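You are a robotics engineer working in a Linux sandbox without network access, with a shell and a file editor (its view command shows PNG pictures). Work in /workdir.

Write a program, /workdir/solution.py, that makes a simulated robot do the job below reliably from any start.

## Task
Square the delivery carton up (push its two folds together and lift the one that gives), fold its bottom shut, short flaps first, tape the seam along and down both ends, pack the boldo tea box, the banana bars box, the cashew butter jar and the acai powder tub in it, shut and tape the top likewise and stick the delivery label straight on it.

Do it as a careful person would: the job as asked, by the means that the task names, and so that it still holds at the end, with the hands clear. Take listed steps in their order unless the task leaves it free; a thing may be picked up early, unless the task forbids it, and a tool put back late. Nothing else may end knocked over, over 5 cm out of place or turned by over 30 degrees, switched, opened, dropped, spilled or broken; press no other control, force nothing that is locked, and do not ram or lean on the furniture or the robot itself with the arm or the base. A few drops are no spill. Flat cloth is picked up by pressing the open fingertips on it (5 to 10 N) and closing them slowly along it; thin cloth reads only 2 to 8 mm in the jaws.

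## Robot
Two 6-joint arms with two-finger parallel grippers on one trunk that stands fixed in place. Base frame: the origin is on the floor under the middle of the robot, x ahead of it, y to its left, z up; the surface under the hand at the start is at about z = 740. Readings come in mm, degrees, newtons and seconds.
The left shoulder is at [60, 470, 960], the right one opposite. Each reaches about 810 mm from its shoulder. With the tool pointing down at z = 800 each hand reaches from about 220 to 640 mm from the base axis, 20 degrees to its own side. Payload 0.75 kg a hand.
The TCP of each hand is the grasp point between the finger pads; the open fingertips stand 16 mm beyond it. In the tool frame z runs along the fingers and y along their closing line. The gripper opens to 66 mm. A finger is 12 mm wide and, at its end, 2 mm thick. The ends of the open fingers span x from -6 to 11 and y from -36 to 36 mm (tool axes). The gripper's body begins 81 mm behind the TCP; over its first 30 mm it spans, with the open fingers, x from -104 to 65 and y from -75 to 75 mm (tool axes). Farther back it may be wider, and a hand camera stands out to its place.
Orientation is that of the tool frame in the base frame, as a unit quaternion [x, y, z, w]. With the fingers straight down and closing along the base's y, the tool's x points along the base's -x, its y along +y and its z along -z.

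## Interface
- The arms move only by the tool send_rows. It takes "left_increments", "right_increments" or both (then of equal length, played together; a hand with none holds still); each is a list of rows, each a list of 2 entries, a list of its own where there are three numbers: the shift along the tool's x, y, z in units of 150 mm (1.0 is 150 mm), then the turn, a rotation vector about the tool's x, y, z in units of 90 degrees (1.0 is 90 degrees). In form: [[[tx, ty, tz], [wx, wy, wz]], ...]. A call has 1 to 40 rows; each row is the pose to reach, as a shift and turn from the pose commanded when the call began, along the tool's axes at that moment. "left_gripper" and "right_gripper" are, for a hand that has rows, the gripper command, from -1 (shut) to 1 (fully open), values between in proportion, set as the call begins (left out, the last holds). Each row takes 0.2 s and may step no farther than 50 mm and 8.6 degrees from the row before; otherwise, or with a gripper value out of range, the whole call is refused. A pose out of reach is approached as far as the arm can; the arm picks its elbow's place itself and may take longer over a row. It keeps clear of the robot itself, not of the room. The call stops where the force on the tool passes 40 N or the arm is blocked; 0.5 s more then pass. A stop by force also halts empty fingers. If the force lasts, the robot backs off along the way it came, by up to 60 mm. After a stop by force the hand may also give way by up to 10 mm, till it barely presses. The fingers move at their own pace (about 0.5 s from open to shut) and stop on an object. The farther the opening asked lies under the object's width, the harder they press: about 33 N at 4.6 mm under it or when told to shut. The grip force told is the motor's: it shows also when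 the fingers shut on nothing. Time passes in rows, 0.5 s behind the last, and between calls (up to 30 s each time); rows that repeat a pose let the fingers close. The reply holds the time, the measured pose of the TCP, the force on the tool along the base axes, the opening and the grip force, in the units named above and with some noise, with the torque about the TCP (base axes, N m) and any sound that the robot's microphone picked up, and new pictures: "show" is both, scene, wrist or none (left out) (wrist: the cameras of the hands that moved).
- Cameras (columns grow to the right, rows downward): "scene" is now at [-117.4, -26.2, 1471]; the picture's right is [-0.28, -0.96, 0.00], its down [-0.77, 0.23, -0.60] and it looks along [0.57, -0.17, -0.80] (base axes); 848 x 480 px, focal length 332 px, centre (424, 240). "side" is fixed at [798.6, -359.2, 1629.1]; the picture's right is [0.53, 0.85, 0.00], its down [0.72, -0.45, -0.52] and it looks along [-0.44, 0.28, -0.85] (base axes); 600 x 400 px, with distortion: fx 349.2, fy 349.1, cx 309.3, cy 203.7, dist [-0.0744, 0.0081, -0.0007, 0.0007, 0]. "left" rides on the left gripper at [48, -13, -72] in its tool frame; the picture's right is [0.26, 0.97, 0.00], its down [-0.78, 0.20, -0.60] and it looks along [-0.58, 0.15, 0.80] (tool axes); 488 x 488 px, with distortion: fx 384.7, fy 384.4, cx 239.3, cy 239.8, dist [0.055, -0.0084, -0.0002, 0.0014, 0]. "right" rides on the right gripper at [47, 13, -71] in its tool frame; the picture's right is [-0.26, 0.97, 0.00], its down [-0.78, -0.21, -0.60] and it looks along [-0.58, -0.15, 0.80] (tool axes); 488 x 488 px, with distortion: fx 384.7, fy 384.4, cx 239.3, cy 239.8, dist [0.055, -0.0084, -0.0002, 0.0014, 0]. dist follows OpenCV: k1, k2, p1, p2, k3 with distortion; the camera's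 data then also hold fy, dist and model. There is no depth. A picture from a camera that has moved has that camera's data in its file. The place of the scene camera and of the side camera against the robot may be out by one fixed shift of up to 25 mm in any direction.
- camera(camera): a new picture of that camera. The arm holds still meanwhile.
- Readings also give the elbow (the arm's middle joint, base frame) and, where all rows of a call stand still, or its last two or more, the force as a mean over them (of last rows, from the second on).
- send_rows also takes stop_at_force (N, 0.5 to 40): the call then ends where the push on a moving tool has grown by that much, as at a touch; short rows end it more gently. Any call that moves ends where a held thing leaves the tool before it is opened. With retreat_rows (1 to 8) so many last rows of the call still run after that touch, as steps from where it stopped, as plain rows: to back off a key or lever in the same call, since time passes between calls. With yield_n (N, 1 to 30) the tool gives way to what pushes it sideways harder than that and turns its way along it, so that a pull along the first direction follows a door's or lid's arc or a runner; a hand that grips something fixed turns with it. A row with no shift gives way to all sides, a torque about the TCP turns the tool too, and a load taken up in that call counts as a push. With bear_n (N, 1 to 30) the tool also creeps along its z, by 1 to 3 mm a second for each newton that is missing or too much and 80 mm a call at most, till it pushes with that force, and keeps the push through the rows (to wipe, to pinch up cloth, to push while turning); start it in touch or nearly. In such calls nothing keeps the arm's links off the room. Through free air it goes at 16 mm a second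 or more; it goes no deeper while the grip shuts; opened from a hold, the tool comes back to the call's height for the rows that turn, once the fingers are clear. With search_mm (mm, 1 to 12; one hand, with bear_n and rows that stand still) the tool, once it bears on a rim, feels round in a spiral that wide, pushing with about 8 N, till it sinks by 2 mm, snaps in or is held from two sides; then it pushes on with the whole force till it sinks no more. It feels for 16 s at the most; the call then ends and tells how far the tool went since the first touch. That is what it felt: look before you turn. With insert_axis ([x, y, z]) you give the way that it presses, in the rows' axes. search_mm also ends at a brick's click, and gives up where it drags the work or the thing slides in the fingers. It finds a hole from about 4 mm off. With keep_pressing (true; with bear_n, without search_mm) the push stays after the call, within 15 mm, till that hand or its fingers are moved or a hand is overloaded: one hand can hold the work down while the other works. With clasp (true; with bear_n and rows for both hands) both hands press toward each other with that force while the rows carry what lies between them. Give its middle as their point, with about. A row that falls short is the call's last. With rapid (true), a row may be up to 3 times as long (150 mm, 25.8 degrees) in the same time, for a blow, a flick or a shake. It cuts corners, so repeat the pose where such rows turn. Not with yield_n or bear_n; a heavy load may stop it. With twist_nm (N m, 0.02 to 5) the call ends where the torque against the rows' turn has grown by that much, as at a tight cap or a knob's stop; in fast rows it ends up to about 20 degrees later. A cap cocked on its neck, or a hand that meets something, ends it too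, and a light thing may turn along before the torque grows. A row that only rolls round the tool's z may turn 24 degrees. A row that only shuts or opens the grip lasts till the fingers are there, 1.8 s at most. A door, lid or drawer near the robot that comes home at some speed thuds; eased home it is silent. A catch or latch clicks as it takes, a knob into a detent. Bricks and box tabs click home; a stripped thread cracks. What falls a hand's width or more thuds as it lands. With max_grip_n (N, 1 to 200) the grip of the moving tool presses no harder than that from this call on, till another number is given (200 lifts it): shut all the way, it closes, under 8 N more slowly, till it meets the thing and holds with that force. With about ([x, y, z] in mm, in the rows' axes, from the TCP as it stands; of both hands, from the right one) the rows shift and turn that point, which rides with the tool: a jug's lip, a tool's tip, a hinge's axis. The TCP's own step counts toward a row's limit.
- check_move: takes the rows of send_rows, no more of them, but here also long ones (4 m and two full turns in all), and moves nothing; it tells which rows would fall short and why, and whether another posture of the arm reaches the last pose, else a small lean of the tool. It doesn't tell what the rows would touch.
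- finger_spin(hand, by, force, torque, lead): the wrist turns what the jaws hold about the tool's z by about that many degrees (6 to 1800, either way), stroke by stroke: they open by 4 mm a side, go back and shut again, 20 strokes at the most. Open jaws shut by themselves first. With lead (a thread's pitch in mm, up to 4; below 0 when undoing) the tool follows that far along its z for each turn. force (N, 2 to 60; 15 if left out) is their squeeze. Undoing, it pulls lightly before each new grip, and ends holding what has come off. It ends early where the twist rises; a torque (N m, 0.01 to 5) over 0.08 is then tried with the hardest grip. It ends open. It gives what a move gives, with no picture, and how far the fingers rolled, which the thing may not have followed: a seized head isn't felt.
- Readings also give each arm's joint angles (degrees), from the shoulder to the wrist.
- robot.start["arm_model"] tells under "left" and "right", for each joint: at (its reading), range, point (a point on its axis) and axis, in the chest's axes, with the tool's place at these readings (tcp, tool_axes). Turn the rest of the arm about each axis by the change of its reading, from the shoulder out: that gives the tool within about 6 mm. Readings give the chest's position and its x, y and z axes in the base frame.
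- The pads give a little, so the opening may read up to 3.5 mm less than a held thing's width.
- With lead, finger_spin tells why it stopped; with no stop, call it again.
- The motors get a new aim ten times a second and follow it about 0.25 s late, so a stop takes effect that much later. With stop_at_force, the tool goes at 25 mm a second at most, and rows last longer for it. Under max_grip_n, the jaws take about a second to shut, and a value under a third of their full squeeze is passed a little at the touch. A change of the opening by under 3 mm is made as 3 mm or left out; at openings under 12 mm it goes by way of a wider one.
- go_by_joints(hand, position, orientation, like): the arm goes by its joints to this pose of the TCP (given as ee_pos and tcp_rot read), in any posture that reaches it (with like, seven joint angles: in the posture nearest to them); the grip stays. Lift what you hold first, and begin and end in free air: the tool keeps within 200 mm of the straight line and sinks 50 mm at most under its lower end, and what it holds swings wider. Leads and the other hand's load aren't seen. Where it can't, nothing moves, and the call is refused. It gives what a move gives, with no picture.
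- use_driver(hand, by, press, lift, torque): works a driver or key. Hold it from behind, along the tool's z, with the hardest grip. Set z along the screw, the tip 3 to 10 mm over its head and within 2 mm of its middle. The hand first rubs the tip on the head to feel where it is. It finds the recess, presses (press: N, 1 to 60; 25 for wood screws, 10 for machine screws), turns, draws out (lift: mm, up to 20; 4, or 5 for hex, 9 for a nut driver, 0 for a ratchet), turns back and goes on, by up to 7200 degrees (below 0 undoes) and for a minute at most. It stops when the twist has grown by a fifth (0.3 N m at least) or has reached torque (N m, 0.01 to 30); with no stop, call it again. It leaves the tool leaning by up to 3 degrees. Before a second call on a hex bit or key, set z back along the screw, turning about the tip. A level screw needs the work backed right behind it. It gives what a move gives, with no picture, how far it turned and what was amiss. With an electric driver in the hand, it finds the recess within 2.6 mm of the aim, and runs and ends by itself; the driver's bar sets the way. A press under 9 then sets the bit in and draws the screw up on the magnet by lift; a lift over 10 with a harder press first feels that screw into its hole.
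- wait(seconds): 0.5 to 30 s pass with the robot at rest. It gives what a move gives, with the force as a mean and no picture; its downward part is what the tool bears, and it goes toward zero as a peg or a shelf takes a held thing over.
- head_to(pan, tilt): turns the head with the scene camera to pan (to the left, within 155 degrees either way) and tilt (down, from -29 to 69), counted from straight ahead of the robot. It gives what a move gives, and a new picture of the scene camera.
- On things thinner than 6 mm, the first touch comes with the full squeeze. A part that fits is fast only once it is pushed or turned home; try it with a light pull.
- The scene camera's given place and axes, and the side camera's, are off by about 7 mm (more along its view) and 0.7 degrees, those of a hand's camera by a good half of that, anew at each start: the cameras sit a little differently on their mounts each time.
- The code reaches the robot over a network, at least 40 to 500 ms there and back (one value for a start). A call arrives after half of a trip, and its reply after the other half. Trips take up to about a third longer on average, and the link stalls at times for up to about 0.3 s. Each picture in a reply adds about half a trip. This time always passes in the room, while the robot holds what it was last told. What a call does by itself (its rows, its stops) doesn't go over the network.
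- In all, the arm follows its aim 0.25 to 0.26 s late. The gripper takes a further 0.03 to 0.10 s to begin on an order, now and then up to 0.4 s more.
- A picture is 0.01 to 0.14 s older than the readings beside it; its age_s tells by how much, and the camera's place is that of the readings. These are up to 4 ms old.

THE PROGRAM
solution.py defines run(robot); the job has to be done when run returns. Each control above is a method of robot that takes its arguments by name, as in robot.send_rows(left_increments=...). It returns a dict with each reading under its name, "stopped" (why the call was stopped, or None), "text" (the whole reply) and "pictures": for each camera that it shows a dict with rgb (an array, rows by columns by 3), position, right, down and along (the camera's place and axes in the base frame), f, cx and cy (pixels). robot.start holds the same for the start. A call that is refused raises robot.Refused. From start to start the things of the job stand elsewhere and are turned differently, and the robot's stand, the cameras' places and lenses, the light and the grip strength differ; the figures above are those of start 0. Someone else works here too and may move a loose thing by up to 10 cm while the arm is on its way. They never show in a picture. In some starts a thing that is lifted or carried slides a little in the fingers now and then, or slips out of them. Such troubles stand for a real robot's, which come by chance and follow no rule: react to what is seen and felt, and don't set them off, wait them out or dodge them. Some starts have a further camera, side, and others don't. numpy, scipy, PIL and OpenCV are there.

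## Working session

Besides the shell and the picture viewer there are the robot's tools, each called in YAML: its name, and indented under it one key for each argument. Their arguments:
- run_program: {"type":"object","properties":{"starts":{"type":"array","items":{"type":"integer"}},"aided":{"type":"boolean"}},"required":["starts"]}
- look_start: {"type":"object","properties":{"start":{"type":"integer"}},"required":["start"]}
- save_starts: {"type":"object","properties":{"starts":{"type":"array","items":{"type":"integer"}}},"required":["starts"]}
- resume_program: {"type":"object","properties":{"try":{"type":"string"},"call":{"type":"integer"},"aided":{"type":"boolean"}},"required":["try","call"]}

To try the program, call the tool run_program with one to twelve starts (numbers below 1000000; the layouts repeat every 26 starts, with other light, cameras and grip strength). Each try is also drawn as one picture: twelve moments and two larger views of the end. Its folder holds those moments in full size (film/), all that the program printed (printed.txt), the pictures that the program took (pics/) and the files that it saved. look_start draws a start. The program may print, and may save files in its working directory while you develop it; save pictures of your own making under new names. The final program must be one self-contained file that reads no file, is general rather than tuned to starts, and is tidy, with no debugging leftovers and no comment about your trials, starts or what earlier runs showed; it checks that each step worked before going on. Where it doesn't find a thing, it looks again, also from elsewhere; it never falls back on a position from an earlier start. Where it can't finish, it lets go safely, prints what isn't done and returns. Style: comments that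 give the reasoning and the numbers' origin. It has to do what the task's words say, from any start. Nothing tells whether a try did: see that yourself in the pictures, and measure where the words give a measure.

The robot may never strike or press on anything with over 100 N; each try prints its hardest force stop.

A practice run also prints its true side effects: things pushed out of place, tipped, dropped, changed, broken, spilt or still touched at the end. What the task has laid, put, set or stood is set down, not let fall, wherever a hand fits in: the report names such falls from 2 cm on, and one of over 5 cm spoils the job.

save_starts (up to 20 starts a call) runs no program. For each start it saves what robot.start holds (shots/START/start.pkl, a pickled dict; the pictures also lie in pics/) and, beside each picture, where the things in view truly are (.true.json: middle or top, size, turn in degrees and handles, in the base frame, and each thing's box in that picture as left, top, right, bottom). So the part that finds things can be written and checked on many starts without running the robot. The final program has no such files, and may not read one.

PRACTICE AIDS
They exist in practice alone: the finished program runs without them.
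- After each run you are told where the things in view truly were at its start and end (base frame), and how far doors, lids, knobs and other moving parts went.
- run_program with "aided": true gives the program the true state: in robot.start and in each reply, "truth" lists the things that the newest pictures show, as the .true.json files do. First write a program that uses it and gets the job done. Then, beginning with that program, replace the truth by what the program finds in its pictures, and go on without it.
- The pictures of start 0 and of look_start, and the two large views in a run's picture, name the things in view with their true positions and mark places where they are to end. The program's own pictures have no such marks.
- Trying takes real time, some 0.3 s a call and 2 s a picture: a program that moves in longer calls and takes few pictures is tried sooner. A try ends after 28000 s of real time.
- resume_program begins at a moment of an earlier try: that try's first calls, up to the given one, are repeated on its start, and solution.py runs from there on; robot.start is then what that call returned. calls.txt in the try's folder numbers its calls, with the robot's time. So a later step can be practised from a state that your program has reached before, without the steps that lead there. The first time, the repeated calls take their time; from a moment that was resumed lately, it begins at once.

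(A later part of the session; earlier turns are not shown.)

View /workdir/v/m0.png

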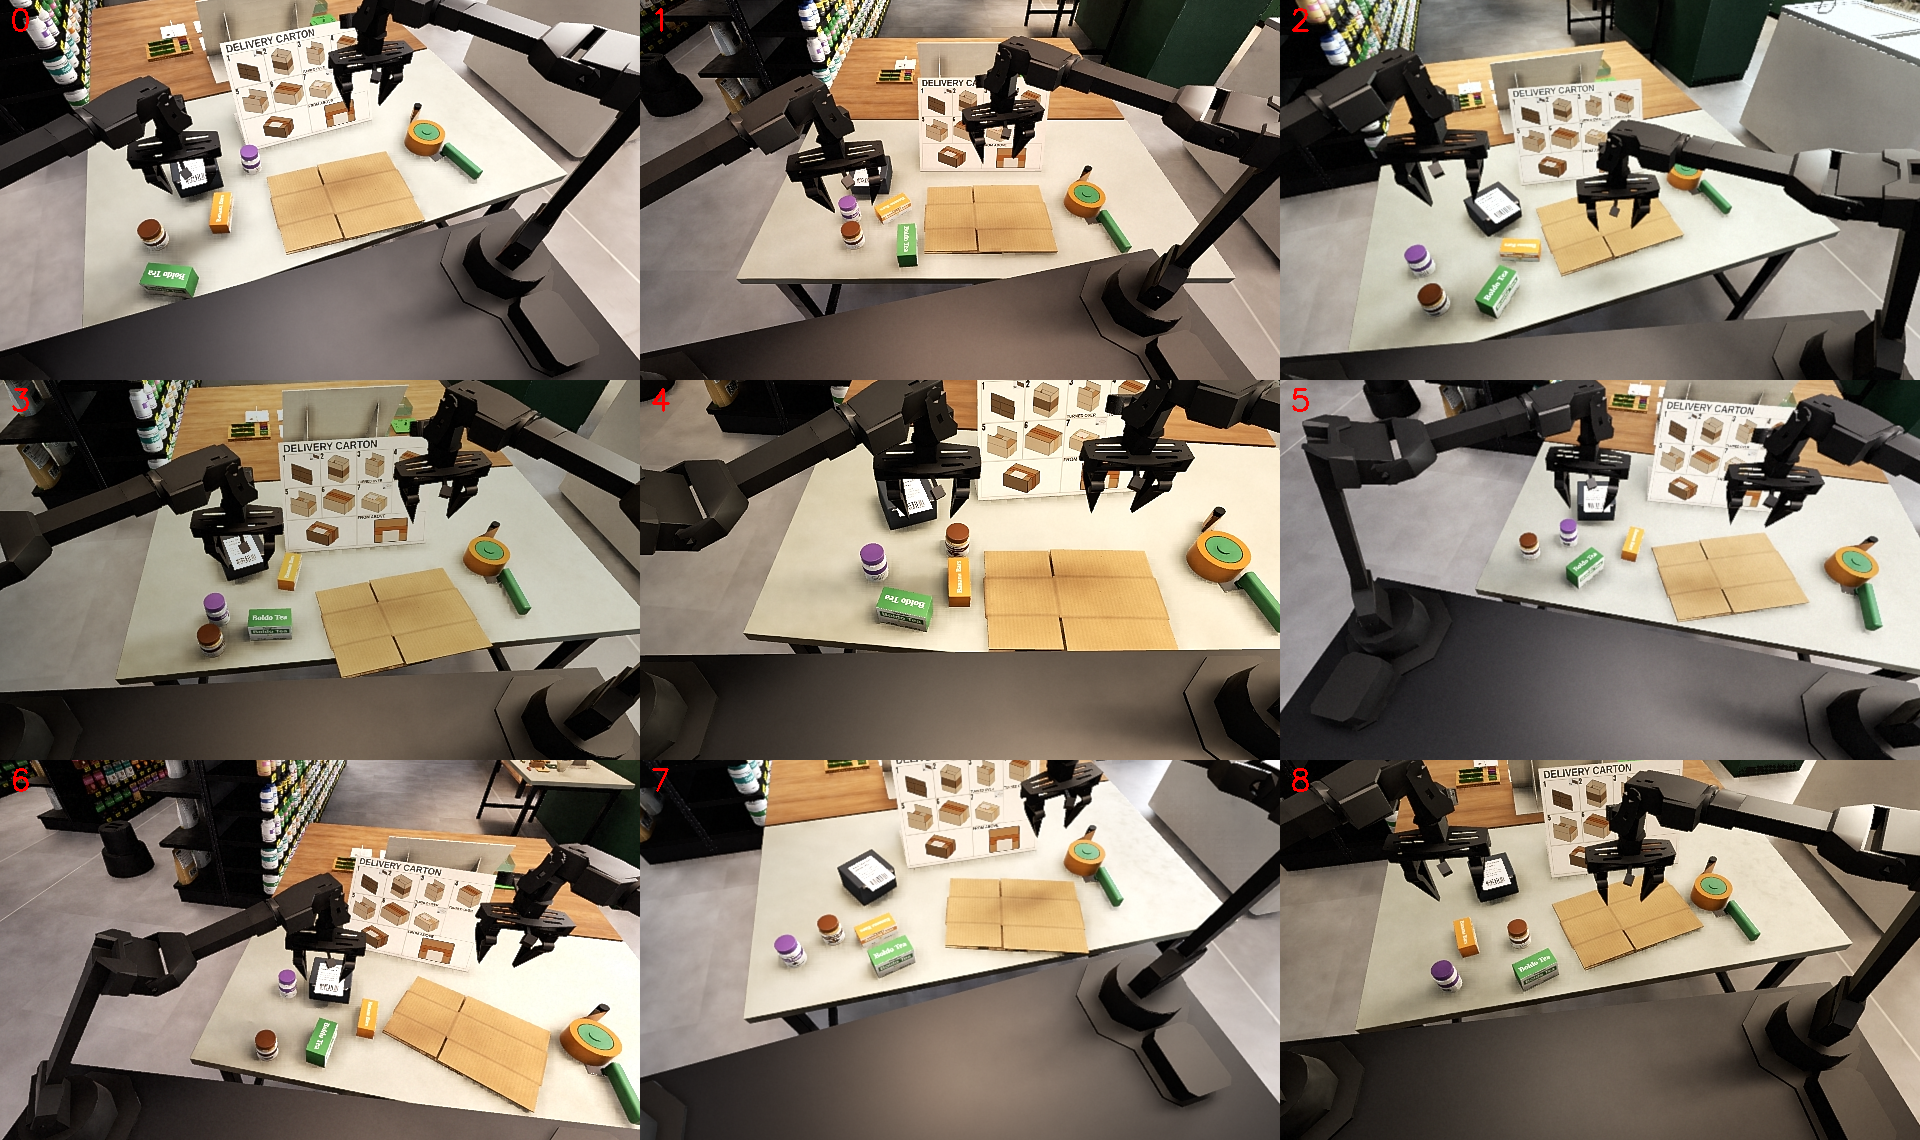

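```bash
cd /workdir; grep -o '{"name": "green tape gun[^}]*}' shots/*/pics/*.true.json | head -5; grep -oh '"name": "[^"]*"' shots/*/pics/*.true.json | sort | uniq -c
mkdir -p dev; cat > dev/base.py <<'EOF'
import numpy as np, cv2, pickle, json, os
from scipy.spatial.transform import Rotation as Rot
np.set_printoptions(precision=1, suppress=True, linewidth=160)
def unit(v):
    v=np.asarray(v,float); return v/np.linalg.norm(v)
def frame(z,y):
    z=unit(z); y=np.asarray(y,float); y=unit(y-z*(y@z)); return np.column_stack([np.cross(y,z),y,z])
def rv(v): return Rot.from_rotvec(np.radians(v)).as_matrix()
def ang(R): return np.degrees(Rot.from_matrix(R).as_rotvec())
DOWN=frame([0,0,-1],[0,1,0])
class Bot:
    def __init__(s,robot):
        s.r=robot; s.last=robot.start; s.cmd={h:s.pose(h) for h in('left','right')}
    def pose(s,h): return np.array(s.last[h+'_ee_pos'],float),Rot.from_quat(s.last[h+'_tcp_rot']).as_matrix()
    def move(s,speed=40,turn=7,hold=0,**kw):
        tg={h:kw.pop(h) for h in('left','right') if h in kw}
        n=1
        for h,(p,R) in tg.items():
            p0,R0=s.cmd[h]; n=max(n,int(np.ceil(max(np.linalg.norm(p-p0)/speed,np.linalg.norm(ang(R0.T@R))/turn))))
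        path={}
        for h,(p,R) in tg.items():
            p0,R0=s.cmd[h]; w=ang(R0.T@R)
            path[h]=[(p0+(np.asarray(p)-p0)*t,R0@rv(w*t)) for t in list(np.arange(1,n+1)/n)+[1]*hold]
        return s.rows(path,**kw)
    def rows(s,path,**kw):
        n=len(next(iter(path.values())))
        for i in range(0,n,40):
            a={}
            for h,P in path.items():
                p0,R0=s.cmd[h]
                a[h+'_increments']=[[list(map(float,R0.T@(p-p0)/150)),list(map(float,ang(R0.T@R)/90))] for p,R in P[i:i+40]]
            s.last=s.r.send_rows(**a,**kw)
            for h,P in path.items(): s.cmd[h]=(np.array(P[i:i+40][-1][0],float),P[i:i+40][-1][1])
            if s.last['stopped']:
                for h in path: s.cmd[h]=s.pose(h)
                break
        return s.last
    def rep(s,h,tag=''):
        p,R=s.pose(h); pc,Rc=s.cmd[h]
        print(tag,h,'t',s.last['time_s'],'p',p,'err',p-pc,ang(R@Rc.T),'F',s.last[h+'_ft_force'],'q',s.last[h+'_joint angles'],'open',s.last[h+'_opening'],s.last['stopped'])
EOF
cat > dev/e1.py <<'EOF'
def run(robot):
    b=Bot(robot)
    print([a for a in dir(robot) if not a.startswith('_')])
    b.move(right=(np.array([420,-560,960.]),DOWN),show='wrist'); b.rep('right'); print(b.last['text']); print(b.last.keys()); print(b.last.get('truth'))
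    b.move(right=(np.array([520,-620,880.]),DOWN),show='wrist'); b.rep('right')
    b.move(right=(np.array([560,-620,850.]),frame([0.55,0,-0.83],[0,1,0])),show='wrist'); b.rep('right')
    b.move(right=(np.array([560,-500,830.]),frame([0.3,-0.6,-0.6],[0.8,0.5,0])),show='wrist'); b.rep('right')
    b.move(right=(np.array([450,-260,950.]),frame([0.5,0,-0.86],[0,1,0])),show='wrist'); b.rep('right')
    b.move(right=(np.array([520,-260,1000.]),frame([0.3,0,-0.95],[0,1,0])),show='wrist'); b.rep('right')
    b.move(left=(np.array([440,100,880.]),frame([0.3,-0.2,-0.95],[0,1,0])),show='wrist'); b.rep('left')
    r=robot.head_to(pan=-30,tilt=50); print(r['text']); print(r.get('truth'))
    r=robot.camera(camera='side'); print(r['text'])
EOF
cat dev/base.py dev/e1.py > solution.py
```

```text
shots/22/pics/000_left.true.json:{"name": "green tape gun", "centre": [325.0, -679.0, 769.0], "size": [307.0, 125.0, 58.0], "yaw": -8.0, "tilt": 0, "foot_top_z": [740.0, 798.0], "handles": [[231.0, -684.0, 769.0]]}
shots/22/pics/000_right.true.json:{"name": "green tape gun", "centre": [325.0, -679.0, 769.0], "size": [307.0, 125.0, 58.0], "yaw": -8.0, "tilt": 0, "foot_top_z": [740.0, 798.0], "handles": [[231.0, -684.0, 769.0]]}
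shots/22/pics/000_scene.true.json:{"name": "green tape gun", "centre": [325.0, -679.0, 769.0], "size": [307.0, 125.0, 58.0], "yaw": -8.0, "tilt": 0, "foot_top_z": [740.0, 798.0], "handles": [[231.0, -684.0, 769.0]], "box": [541, 164, 619, 258]}
shots/22/pics/000_side.true.json:{"name": "green tape gun", "centre": [325.0, -679.0, 769.0], "size": [307.0, 125.0, 58.0], "yaw": -8.0, "tilt": 0, "foot_top_z": [740.0, 798.0], "handles": [[231.0, -684.0, 769.0]], "box": [84, 274, 157, 412]}
shots/23/pics/000_left.true.json:{"name": "green tape gun", "centre": [401.0, -657.0, 769.0], "size": [307.0, 125.0, 58.0], "yaw": 9.0, "tilt": 0, "foot_top_z": [740.0, 798.0], "handles": [[311.0, -689.0, 769.0]]}
    104 "name": "acai powder tub"
    104 "name": "banana bars box"
    104 "name": "boldo tea box"
    104 "name": "cashew butter jar"
    104 "name": "delivery carton back bottom flap"
     92 "name": "delivery carton back top flap"
    104 "name": "delivery carton back wall"
    104 "name": "delivery carton front bottom flap"
    100 "name": "delivery carton front top flap"
    104 "name": "delivery carton inside"
    104 "name": "delivery carton left bottom flap"
    100 "name": "delivery carton left top flap"
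    104 "name": "delivery carton left wall"
      8 "name": "delivery carton right bottom flap"
     16 "name": "delivery carton right top flap"
      8 "name": "delivery carton right wall"
     80 "name": "delivery carton"
    104 "name": "delivery label"
     12 "name": "green tape gun"
     64 "name": "label feeder"
     12 "name": "leaflet"
```

run_program:
  starts: [0]
  aided: true

```text
start 0: the program ran to its end; ended at 15 s after 9 calls; force stops 0; side effects: none; picture: runs/003_start0/film.png
truly, at the start (base frame, mm): boldo tea box middle [259.0, 185.0, 770.0], turned 67.0 degrees; delivery carton inside top [339.0, -188.0, 818.0], turned -92.0 degrees; banana bars box middle [415.0, 50.0, 761.0], turned -15.0 degrees; cashew butter jar middle [389.0, 217.0, 773.0], turned 52.0 degrees; acai powder tub middle [558.0, -55.0, 777.0], turned 93.0 degrees; delivery label middle [535.0, 95.0, 815.0], turned -87.0 degrees; label feeder middle [561.0, 96.0, 777.0], turned -87.0 degrees; delivery carton back wall middle [379.0, -339.0, 751.0], turned to 178.0 degrees (shut 90.0, open 0.0); delivery carton back top flap middle [467.0, -342.0, 751.0], turned to 0.0 degrees (shut 90.0, open 0.0); delivery carton back bottom flap middle [290.0, -336.0, 751.0], turned to 0.0 degrees (shut 90.0, open 0.0); delivery carton left bottom flap middle [300.0, -152.0, 748.0], turned to 0.0 degrees (shut 90.0, open 0.0); delivery carton left wall middle [385.0, -154.0, 748.0], turned to 2.0 degrees (shut 90.0, open 0.0); delivery carton front top flap middle [472.0, -193.0, 742.0], turned to 0.0 degrees (shut 90.0, open 0.0); delivery carton front bottom flap middle [295.0, -187.0, 742.0], turned to 0.0 degrees (shut 90.0, open 0.0); delivery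 carton left top flap middle [470.0, -157.0, 748.0], turned to 0.0 degrees (shut 90.0, open 0.0); leaflet middle [736.0, -259.0, 873.0], turned -87.0 degrees
truly, at the end (base frame, mm): boldo tea box middle [259.0, 185.0, 770.0], turned 67.0 degrees; delivery carton inside top [339.0, -188.0, 818.0], turned -92.0 degrees; banana bars box middle [415.0, 50.0, 761.0], turned -15.0 degrees; cashew butter jar middle [389.0, 217.0, 773.0], turned 52.0 degrees; acai powder tub middle [558.0, -55.0, 777.0], turned 93.0 degrees; delivery label middle [535.0, 95.0, 815.0], turned -87.0 degrees; label feeder middle [561.0, 96.0, 777.0], turned -87.0 degrees; delivery carton back top flap middle [467.0, -342.0, 751.0], turned to 0.0 degrees (shut 90.0, open 0.0); delivery carton front top flap middle [472.0, -193.0, 742.0], turned to 0.0 degrees (shut 90.0, open 0.0); leaflet middle [736.0, -259.0, 873.0], turned -87.0 degrees; delivery carton left top flap middle [470.0, -157.0, 748.0], turned to 0.0 degrees (shut 90.0, open 0.0); delivery carton left wall middle [385.0, -154.0, 748.0], turned to 2.0 degrees (shut 90.0, open 0.0); delivery carton back wall middle [379.0, -339.0, 751.0], turned to 178.0 degrees (shut 90.0, open 0.0); delivery carton left bottom flap middle [300.0, -152.0, 748.0], turned to 0.0 degrees (shut 90.0, open 0.0); delivery carton back bottom flap middle [290.0, -336.0, 751.0], turned to 0.0 degrees (shut 90.0, open 0.0); delivery carton front bottom flap middle [295.0, -187.0, 742.0], turned to 0.0 degrees (shut 90.0, open 0.0)
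truly, parts that move: delivery carton back wall turns from 90 (shut) to 0 (open) degrees: 178 at the start, 178 to 178 on the way, 178 at the end; delivery carton back top flap turns from 90 (shut) to 0 (open) degrees: 0 at the start, 0 to 0 on the way, 0 at the end; delivery carton back bottom flap turns from 90 (shut) to 0 (open) degrees: 0 at the start, 0 to 0 on the way, 0 at the end; delivery carton left bottom flap turns from 90 (shut) to 0 (open) degrees: 0 at the start, 0 to 0 on the way, 0 at the end; delivery carton left wall turns from 90 (shut) to 0 (open) degrees: 2 at the start, 2 to 2 on the way, 2 at the end; delivery carton front top flap turns from 90 (shut) to 0 (open) degrees: 0 at the start, 0 to 0 on the way, 0 at the end; delivery carton front bottom flap turns from 90 (shut) to 0 (open) degrees: 0 at the start, 0 to 0 on the way, 0 at the end; delivery carton left top flap turns from 90 (shut) to 0 (open) degrees: 0 at the start, 0 to 0 on the way, 0 at the end
, {'name': 'cashew butter jar', 'centre': [389.0, 217.0, 773.0], 'size': [54.0, 54.0, 66.0], 'yaw': 52.0, 'tilt': 0, 'foot_top_z': [740.0, 806.0]}, {'name': 'acai powder tub', 'centre': [558.0, -55.0, 777.0], 'size': [52.0, 52.0, 75.0], 'yaw': 93.0, 'tilt': 0, 'foot_top_z': [740.0, 815.0]}, {'name': 'delivery label', 'centre': [535.0, 95.0, 815.0], 'size': [76.0, 114.0, 0.0], 'yaw': -87.0, 'tilt': 0, 'foot_top_z': [814.0, 816.0]}, {'name': 'label feeder', 'centre': [561.0, 96.0, 777.0], 'size': [120.0, 118.0, 75.0], 'yaw': -87.0, 'tilt': 0, 'foot_top_z': [740.0, 815.0]}, {'name': 'delivery carton back top flap', 'centre': [467.0, -342.0, 751.0], 'handles': [[497.0, -343.0, 751.0]], 'moves': 'turns', 'axis': [0.03, 1.0, 0.0], 'pivot': [429.0, -341.0, 751.0], 'now': 0.0, 'shut_open': [90.0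, 0.0]}, {'name': 'delivery carton front top flap', 'centre': [472.0, -193.0, 742.0], 'handles': [[502.0, -194.0, 742.0]], 'moves': 'turns', 'axis': [-0.03, -1.0, 0.0], 'pivot': [434.0, -191.0, 742.0], 'now': 0.0, 'shut_open': [90.0, 0.0]}, {'name': 'leaflet', 'centre': [736.0, -259.0, 873.0], 'size': [420.0, 193.0, 265.0], 'yaw': -87.0, 'tilt': 0, 'foot_top_z': [740.0, 1005.0]}, {'name': 'delivery carton left top flap', 'centre': [470.0, -157.0, 748.0], 'handles': [[500.0, -158.0, 748.0]], 'moves': 'turns', 'axis': [0.03, 1.0, -0.03], 'pivot': [432.0, -156.0, 748.0], 'now': 0.0, 'shut_open': [90.0, 0.0]}, {'name': 'delivery carton left wall', 'centre': [385.0, -154.0, 748.0], 'moves': 'turns', 'axis': [-1.0, 0.03, 0.0], 'pivot': [382.0, -229.0, 749.0], 'now': 2.0, 'shut_open': [90.0, 0.0]}, {'name': 'delivery carton back wall', 'centre': [379.0, -339.0, 751.0], 'moves': 'turns', 'axis': [-1.0, 0.03, 0.0], 'pivot': [375.0, -449.0, 749.0], 'now': 178.0, 'shut_open': [90.0, 0.0]}, {'name': 'delivery carton left bottom flap', 'centre': [300.0, -152.0, 748.0], 'handles': [[269.0, -175.0, 749.0]], 'moves': 'turns', 'axis': [-0.03, -1.0, 0.03], 'pivot': [338.0, -153.0, 748.0], 'now': 0.0, 'shut_open': [90.0, 0.0]}, {'name': 'delivery carton back bottom flap', 'centre': [290.0, -336.0, 751.0], 'handles': [[259.0, -371.0, 751.0]], 'moves': 'turns', 'axis': [-0.03, -1.0, 0.0], 'pivot': [328.0, -338.0, 751.0], 'now': 0.0, 'shut_open': [90.0, 0.0]}, {'name': 'delivery carton front bottom flap', 'centre': [295.0, -187.0, 742.0], 'handles': [[266.0, -150.0, 742.0]], 'moves': 'turns', 'axis': [0.03, 1.0, 0.0], 'pivot': [333.0, -188.0, 742.0], 'now': 0.0, 'shut_open': [90.0, 0.0]}]
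taken
```

```bash
cd /workdir; ls runs/003_start0 runs/003_start0/pics runs/003_start0/film; cut -c1-330 runs/003_start0/printed.txt | head -70; cat runs/003_start0/calls.txt | cut -c1-200; python3 -c "
import cv2,glob,numpy as np
f=sorted(glob.glob('runs/003_start0/pics/*right.png'))[-6:]
ims=[cv2.resize(cv2.imread(x),None,fx=1.3,fy=1.3,interpolation=cv2.INTER_CUBIC) for x in f]
cv2.imwrite('v/a.png',np.vstack([np.hstack(ims[:3]),np.hstack(ims[3:])]))"
```

```text
runs/003_start0:
calls.txt
film
film.png
pics
printed.txt
solution.py

runs/003_start0/film:
00_0s.png
01_0s.png
02_6s.png
03_6s.png
04_6s.png
05_11s.png
06_11s.png
07_15s.png
08_15s.png
09_15s.png
10_15s.png
11_15s.png

runs/003_start0/pics:
000_left.json
000_left.png
000_right.json
000_right.png
000_scene.json
000_scene.png
000_side.json
000_side.png
001_right.json
001_right.png
002_right.json
002_right.png
003_right.json
003_right.png
005_right.json
005_right.png
006_right.json
006_right.png
008_right.json
008_right.png
009_left.json
009_left.png
010_scene.json
010_scene.png
011_side.json
011_side.png
['Refused', 'start']
 right t 2.4 p [ 417.2 -557.4  960.1] err [-2.8  2.6  0.1] [0.5 0.5 0.1] F [-8.3, 2.7, -0.8] q [-14.0, 4.9, 0.0, 103.4, 0.4, 72.4, -14.3] open 66.0 None
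time_s: 2.4
left_ee_pos: [342.8, 80.6, 972.7]
left_tcp_rot: [0.003, 1.0, 0.005, -0.004]
left_ft_force: [4.1, -5.8, 3.3]
left_moment: [0.3, 0.1, 0.0]
left_opening: 66.0
left_gripper_force: 0.0
left_joint angles: [54.0, 26.1, 0.0, 69.8, 0.0, 84.9, 53.6]
left_elbow: [169.0, 319.9, 1203.0]
right_ee_pos: [417.2, -557.4, 960.1]
right_tcp_rot: [-0.001, 1.0, 0.004, -0.004]
right_ft_force: [-8.3, 2.7, -0.8]
right_moment: [-0.03, 0.25, 0.02]
right_opening: 66.0
right_gripper_force: 0.0
right_joint angles: [-14.0, 4.9, 0.0, 103.4, 0.4, 72.4, -14.3]
right_elbow: [142.2, -491.0, 1253.8]
right joints allow a turn about the tool's z of: [190.0, -160.0]
chest position: [-0.1, 0.0, 960.0]
chest axes: [[1.0, 0.0, 0.0], [0.0, 1.0, 0.0], [0.0, 0.0, 1.0]]
head pan, tilt: [-16.3, 53.5]
dict_keys(['stopped', 'text', 'time_s', 'left_ee_pos', 'left_tcp_rot', 'left_ft_force', 'left_moment', 'left_opening', 'left_gripper_force', 'left_joint angles', 'left_elbow', 'right_ee_pos', 'right_tcp_rot', 'right_ft_force', 'right_moment', 'right_opening', 'right_gripper_force', 'right_joint angles', 'right_elbow', "right joi
[{'name': 'boldo tea box', 'centre': [259.0, 185.0, 770.0], 'size': [100.0, 50.0, 60.0], 'yaw': 67.0, 'tilt': 0, 'foot_top_z': [740.0, 800.0]}, {'name': 'delivery carton inside', 'top': [339.0, -188.0, 818.0], 'size': [208.0, 138.0], 'yaw': -92.0}, {'name': 'banana bars box', 'centre': [415.0, 50.0, 761.0], 'size': [100.0, 45.0,
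 right t 3.9 p [ 518.9 -615.3  880.1] err [-1.1  4.7  0.1] [0.7 0.1 0.1] F [-11.3, 3.0, -1.1] q [-17.8, 30.3, 0.0, 81.0, 0.6, 69.0, -18.2] open 66.0 None
 right t 5.6 p [ 559.8 -615.5  839.8] err [ -0.2   4.5 -10.2] [1.  0.9 0.8] F [9.5, -3.5, -4.7] q [-20.9, 27.0, 0.0, 102.8, 32.6, 23.1, -48.5] open 66.0 None
 right t 8.2 p [ 559.8 -497.5  831.1] err [-0.2  2.5  1.1] [0.6 0.2 0.4] F [-8.6, -1.6, 3.1] q [13.5, 35.8, 0.0, 96.7, -61.9, 54.3, 114.4] open 66.0 None
 right t 10.7 p [ 448.7 -263.1  940.9] err [-1.3 -3.1 -9.1] [-1.1  0.7 -0.4] F [0.5, -0.1, -6.4] q [36.0, 6.4, 0.0, 110.8, -26.9, 42.2, 52.7] open 66.0 None
 right t 12.2 p [ 517.2 -261.7 1000. ] err [-2.8 -1.7  0. ] [-0.2  0.1 -0. ] F [-8.5, -3.9, -1.8] q [27.8, 18.4, 0.0, 78.4, -8.9, 68.1, 29.9] open 66.0 None
 left t 13.7 p [441.4 100.4 883.7] err [1.4 0.4 3.7] [-0.7 -0.   0.3] F [0.5, 0.1, 4.1] q [45.5, 27.1, 0.0, 88.5, -5.5, 43.8, 47.4] open 66.0 None
time_s: 15.0
left_ee_pos: [441.6, 100.2, 883.6]
left_tcp_rot: [0.013, 0.983, -0.104, 0.153]
left_ft_force: [1.0, -0.4, 4.3]
left_moment: [0.17, 0.29, 0.05]
left_opening: 66.0
left_gripper_force: 0.0
left_joint angles: [45.5, 27.2, 0.0, 88.6, -5.5, 43.5, 47.3]
left_elbow: [193.1, 333.9, 1200.0]
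right_ee_pos: [517.1, -261.6, 1000.0]
right_tcp_rot: [-0.001, 0.988, -0.002, 0.151]
right_ft_force: [-6.3, -2.6, -1.3]
right_moment: [-0.15, 0.13, -0.03]
right_opening: 66.0
right_gripper_force: 0.0
right_joint angles: [27.8, 18.4, 0.0, 78.4, -8.8, 68.1, 29.9]
right_elbow: [194.1, -399.9, 1225.8]
chest position: [-0.1, 0.0, 960.0]
chest axes: [[1.0, 0.0, 0.0], [0.0, 1.0, 0.0], [0.0, 0.0, 1.0]]
head pan, tilt: [-29.9, 50.0]
[{'name': 'boldo tea box', 'centre': [259.0, 185.0, 770.0], 'size': [100.0, 50.0, 60.0], 'yaw': 67.0, 'tilt': 0, 'foot_top_z': [740.0, 800.0]}, {'name': 'delivery carton inside', 'top': [339.0, -188.0, 818.0], 'size': [208.0, 138.0], 'yaw': -92.0}, {'name': 'banana bars box', 'centre': [415.0, 50.0, 761.0], 'size': [100.0, 45.0,
taken
1 2.4 s send_rows
2 3.9 s send_rows
3 5.6 s send_rows
4 8.2 s send_rows
5 10.7 s send_rows
6 12.2 s send_rows
7 13.7 s send_rows
8 15.0 s head_to
9 15.2 s camera
```

View /workdir/v/a.png

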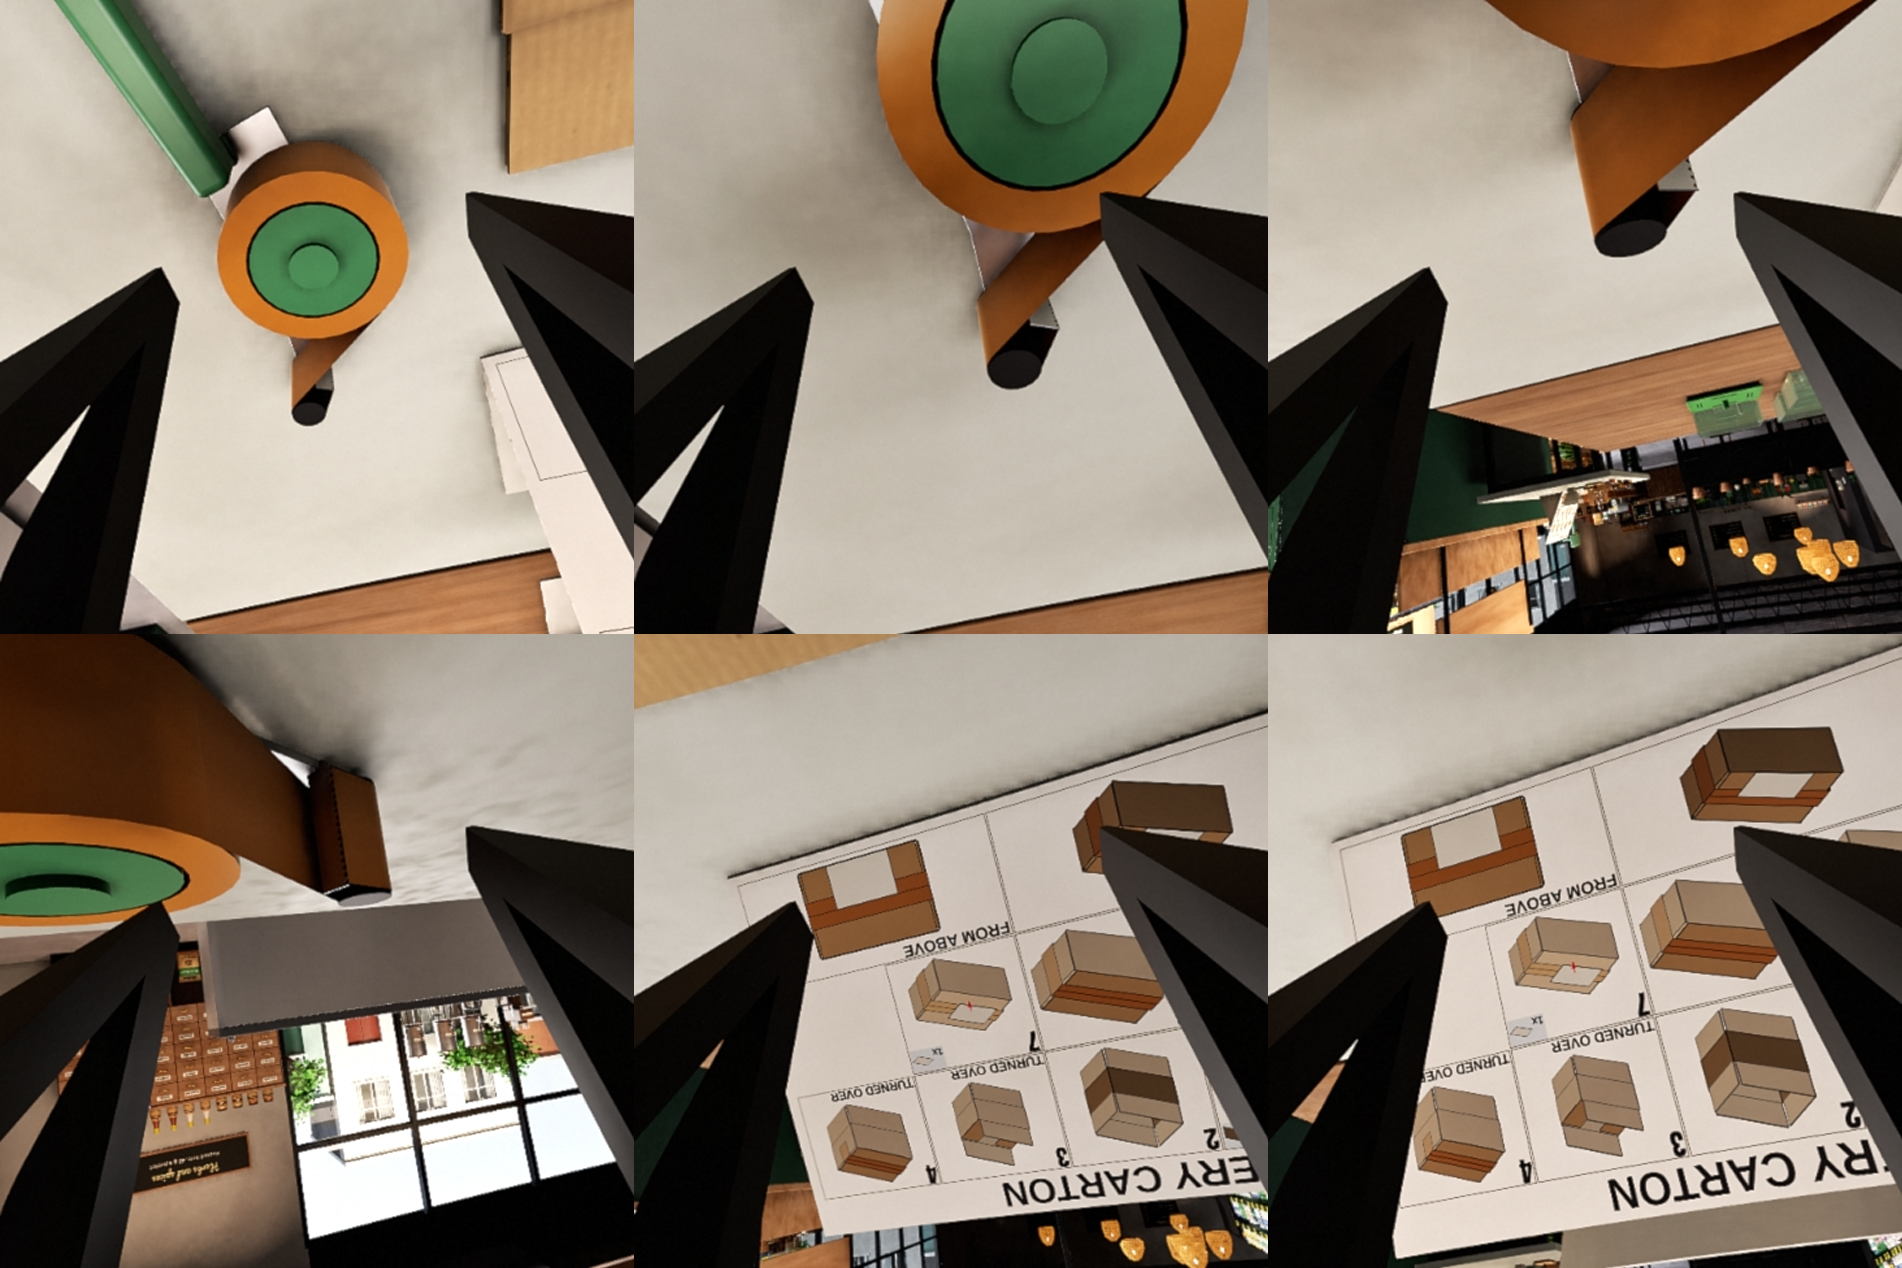

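```bash
cd /workdir; python3 -c "
import cv2,glob,numpy as np
P='runs/003_start0/pics/'
a=cv2.imread(P+'008_right.png')[::-1,::-1]
a=cv2.resize(a[40:430,20:420],None,fx=2.4,fy=2.4,interpolation=cv2.INTER_CUBIC)
def g(x): return (255*(x/255.)**0.55).astype(np.uint8)
b=cv2.resize(g(cv2.imread(P+'003_right.png')[60:216,200:356]),None,fx=3,fy=3,interpolation=cv2.INTER_CUBIC)
c=cv2.resize(g(cv2.imread(P+'005_right.png')[70:226,180:336]),None,fx=3,fy=3,interpolation=cv2.INTER_CUBIC)
cv2.imwrite('v/a.png',np.hstack([a,np.vstack([b,c])]))"
```

```text
(no output)
```

View /workdir/v/a.png

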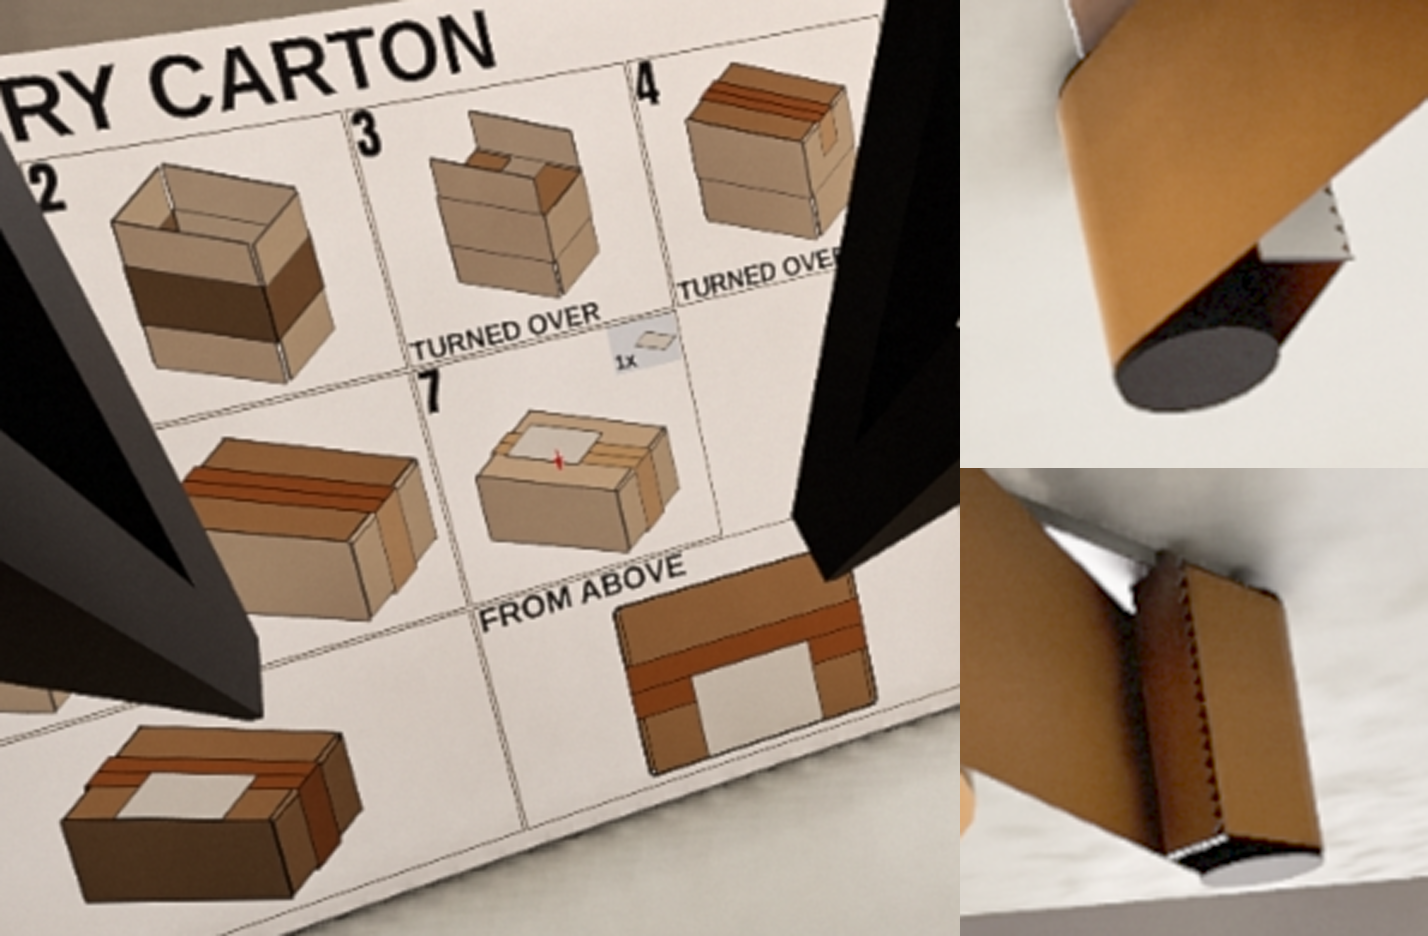

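View /workdir/runs/003_start0/film/11_15s.png

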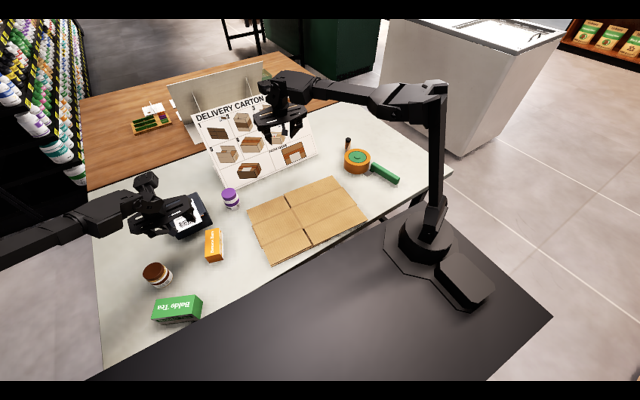

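```bash
cd /workdir; cat > dev/vis.py <<'EOF'
import cv2,json,numpy as np
def load(path):
    c=json.load(open(path[:-4]+'.json'))
    for k in('position','right','down','along'): c[k]=np.array(c[k],float)
    c['rgb']=cv2.imread(path)[:,:,::-1].copy(); return c
def proj(c,P):
    d=np.asarray(P,float)-c['position']; z=d@c['along']; x=d@c['right']/z; y=d@c['down']/z
    if 'dist' in c:
        k1,k2,p1,p2,k3=c['dist']; r2=x*x+y*y; s=1+k1*r2+k2*r2*r2+k3*r2**3
        x,y=x*s+2*p1*x*y+p2*(r2+2*x*x),y*s+p1*(r2+2*y*y)+2*p2*x*y
    return np.stack([c['cx']+c['f']*x,c['cy']+c.get('fy',c['f'])*y],-1)
def top(c,z=740,x=(100,900),y=(-900,700),s=2.5):
    X,Y=np.meshgrid(np.arange(x[1],x[0],-s),np.arange(y[1],y[0],-s),indexing='ij')
    uv=proj(c,np.stack([X,Y,X*0+z],-1)).astype(np.float32)
    return cv2.remap(c['rgb'][:,:,::-1].copy(),uv[...,0],uv[...,1],cv2.INTER_CUBIC)
def grid(ims,n):
    h=max(i.shape[0] for i in ims); w=max(i.shape[1] for i in ims)
    ims=[np.pad(i,((0,h-i.shape[0]),(0,w-i.shape[1]),(0,0))) for i in ims]
    while len(ims)%n: ims.append(ims[0]*0)
    return np.vstack([np.hstack(ims[i:i+n]) for i in range(0,len(ims),n)])
EOF
python3 -c "
import sys; sys.path.insert(0,'dev')
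from vis import *
ims=[]
for s in range(26):
    c=load(f'shots/{s}/pics/000_scene.png'); k=3.3; a=top(c,s=k)
    P=lambda x,y:(int((700-y)/k),int((900-x)/k))
    for sy in(470,-470): cv2.circle(a,P(60,sy),int(604/k),(255,0,0),1)
    cv2.line(a,P(100,0),P(900,0),(0,0,255),1); cv2.line(a,P(400,700),P(400,-900),(0,0,255),1)
    cv2.putText(a,str(s),(5,20),0,.7,(0,255,255),2); ims.append(a)
cv2.imwrite('v/a.png',grid(ims,4))"
```

```text
(no output)
```

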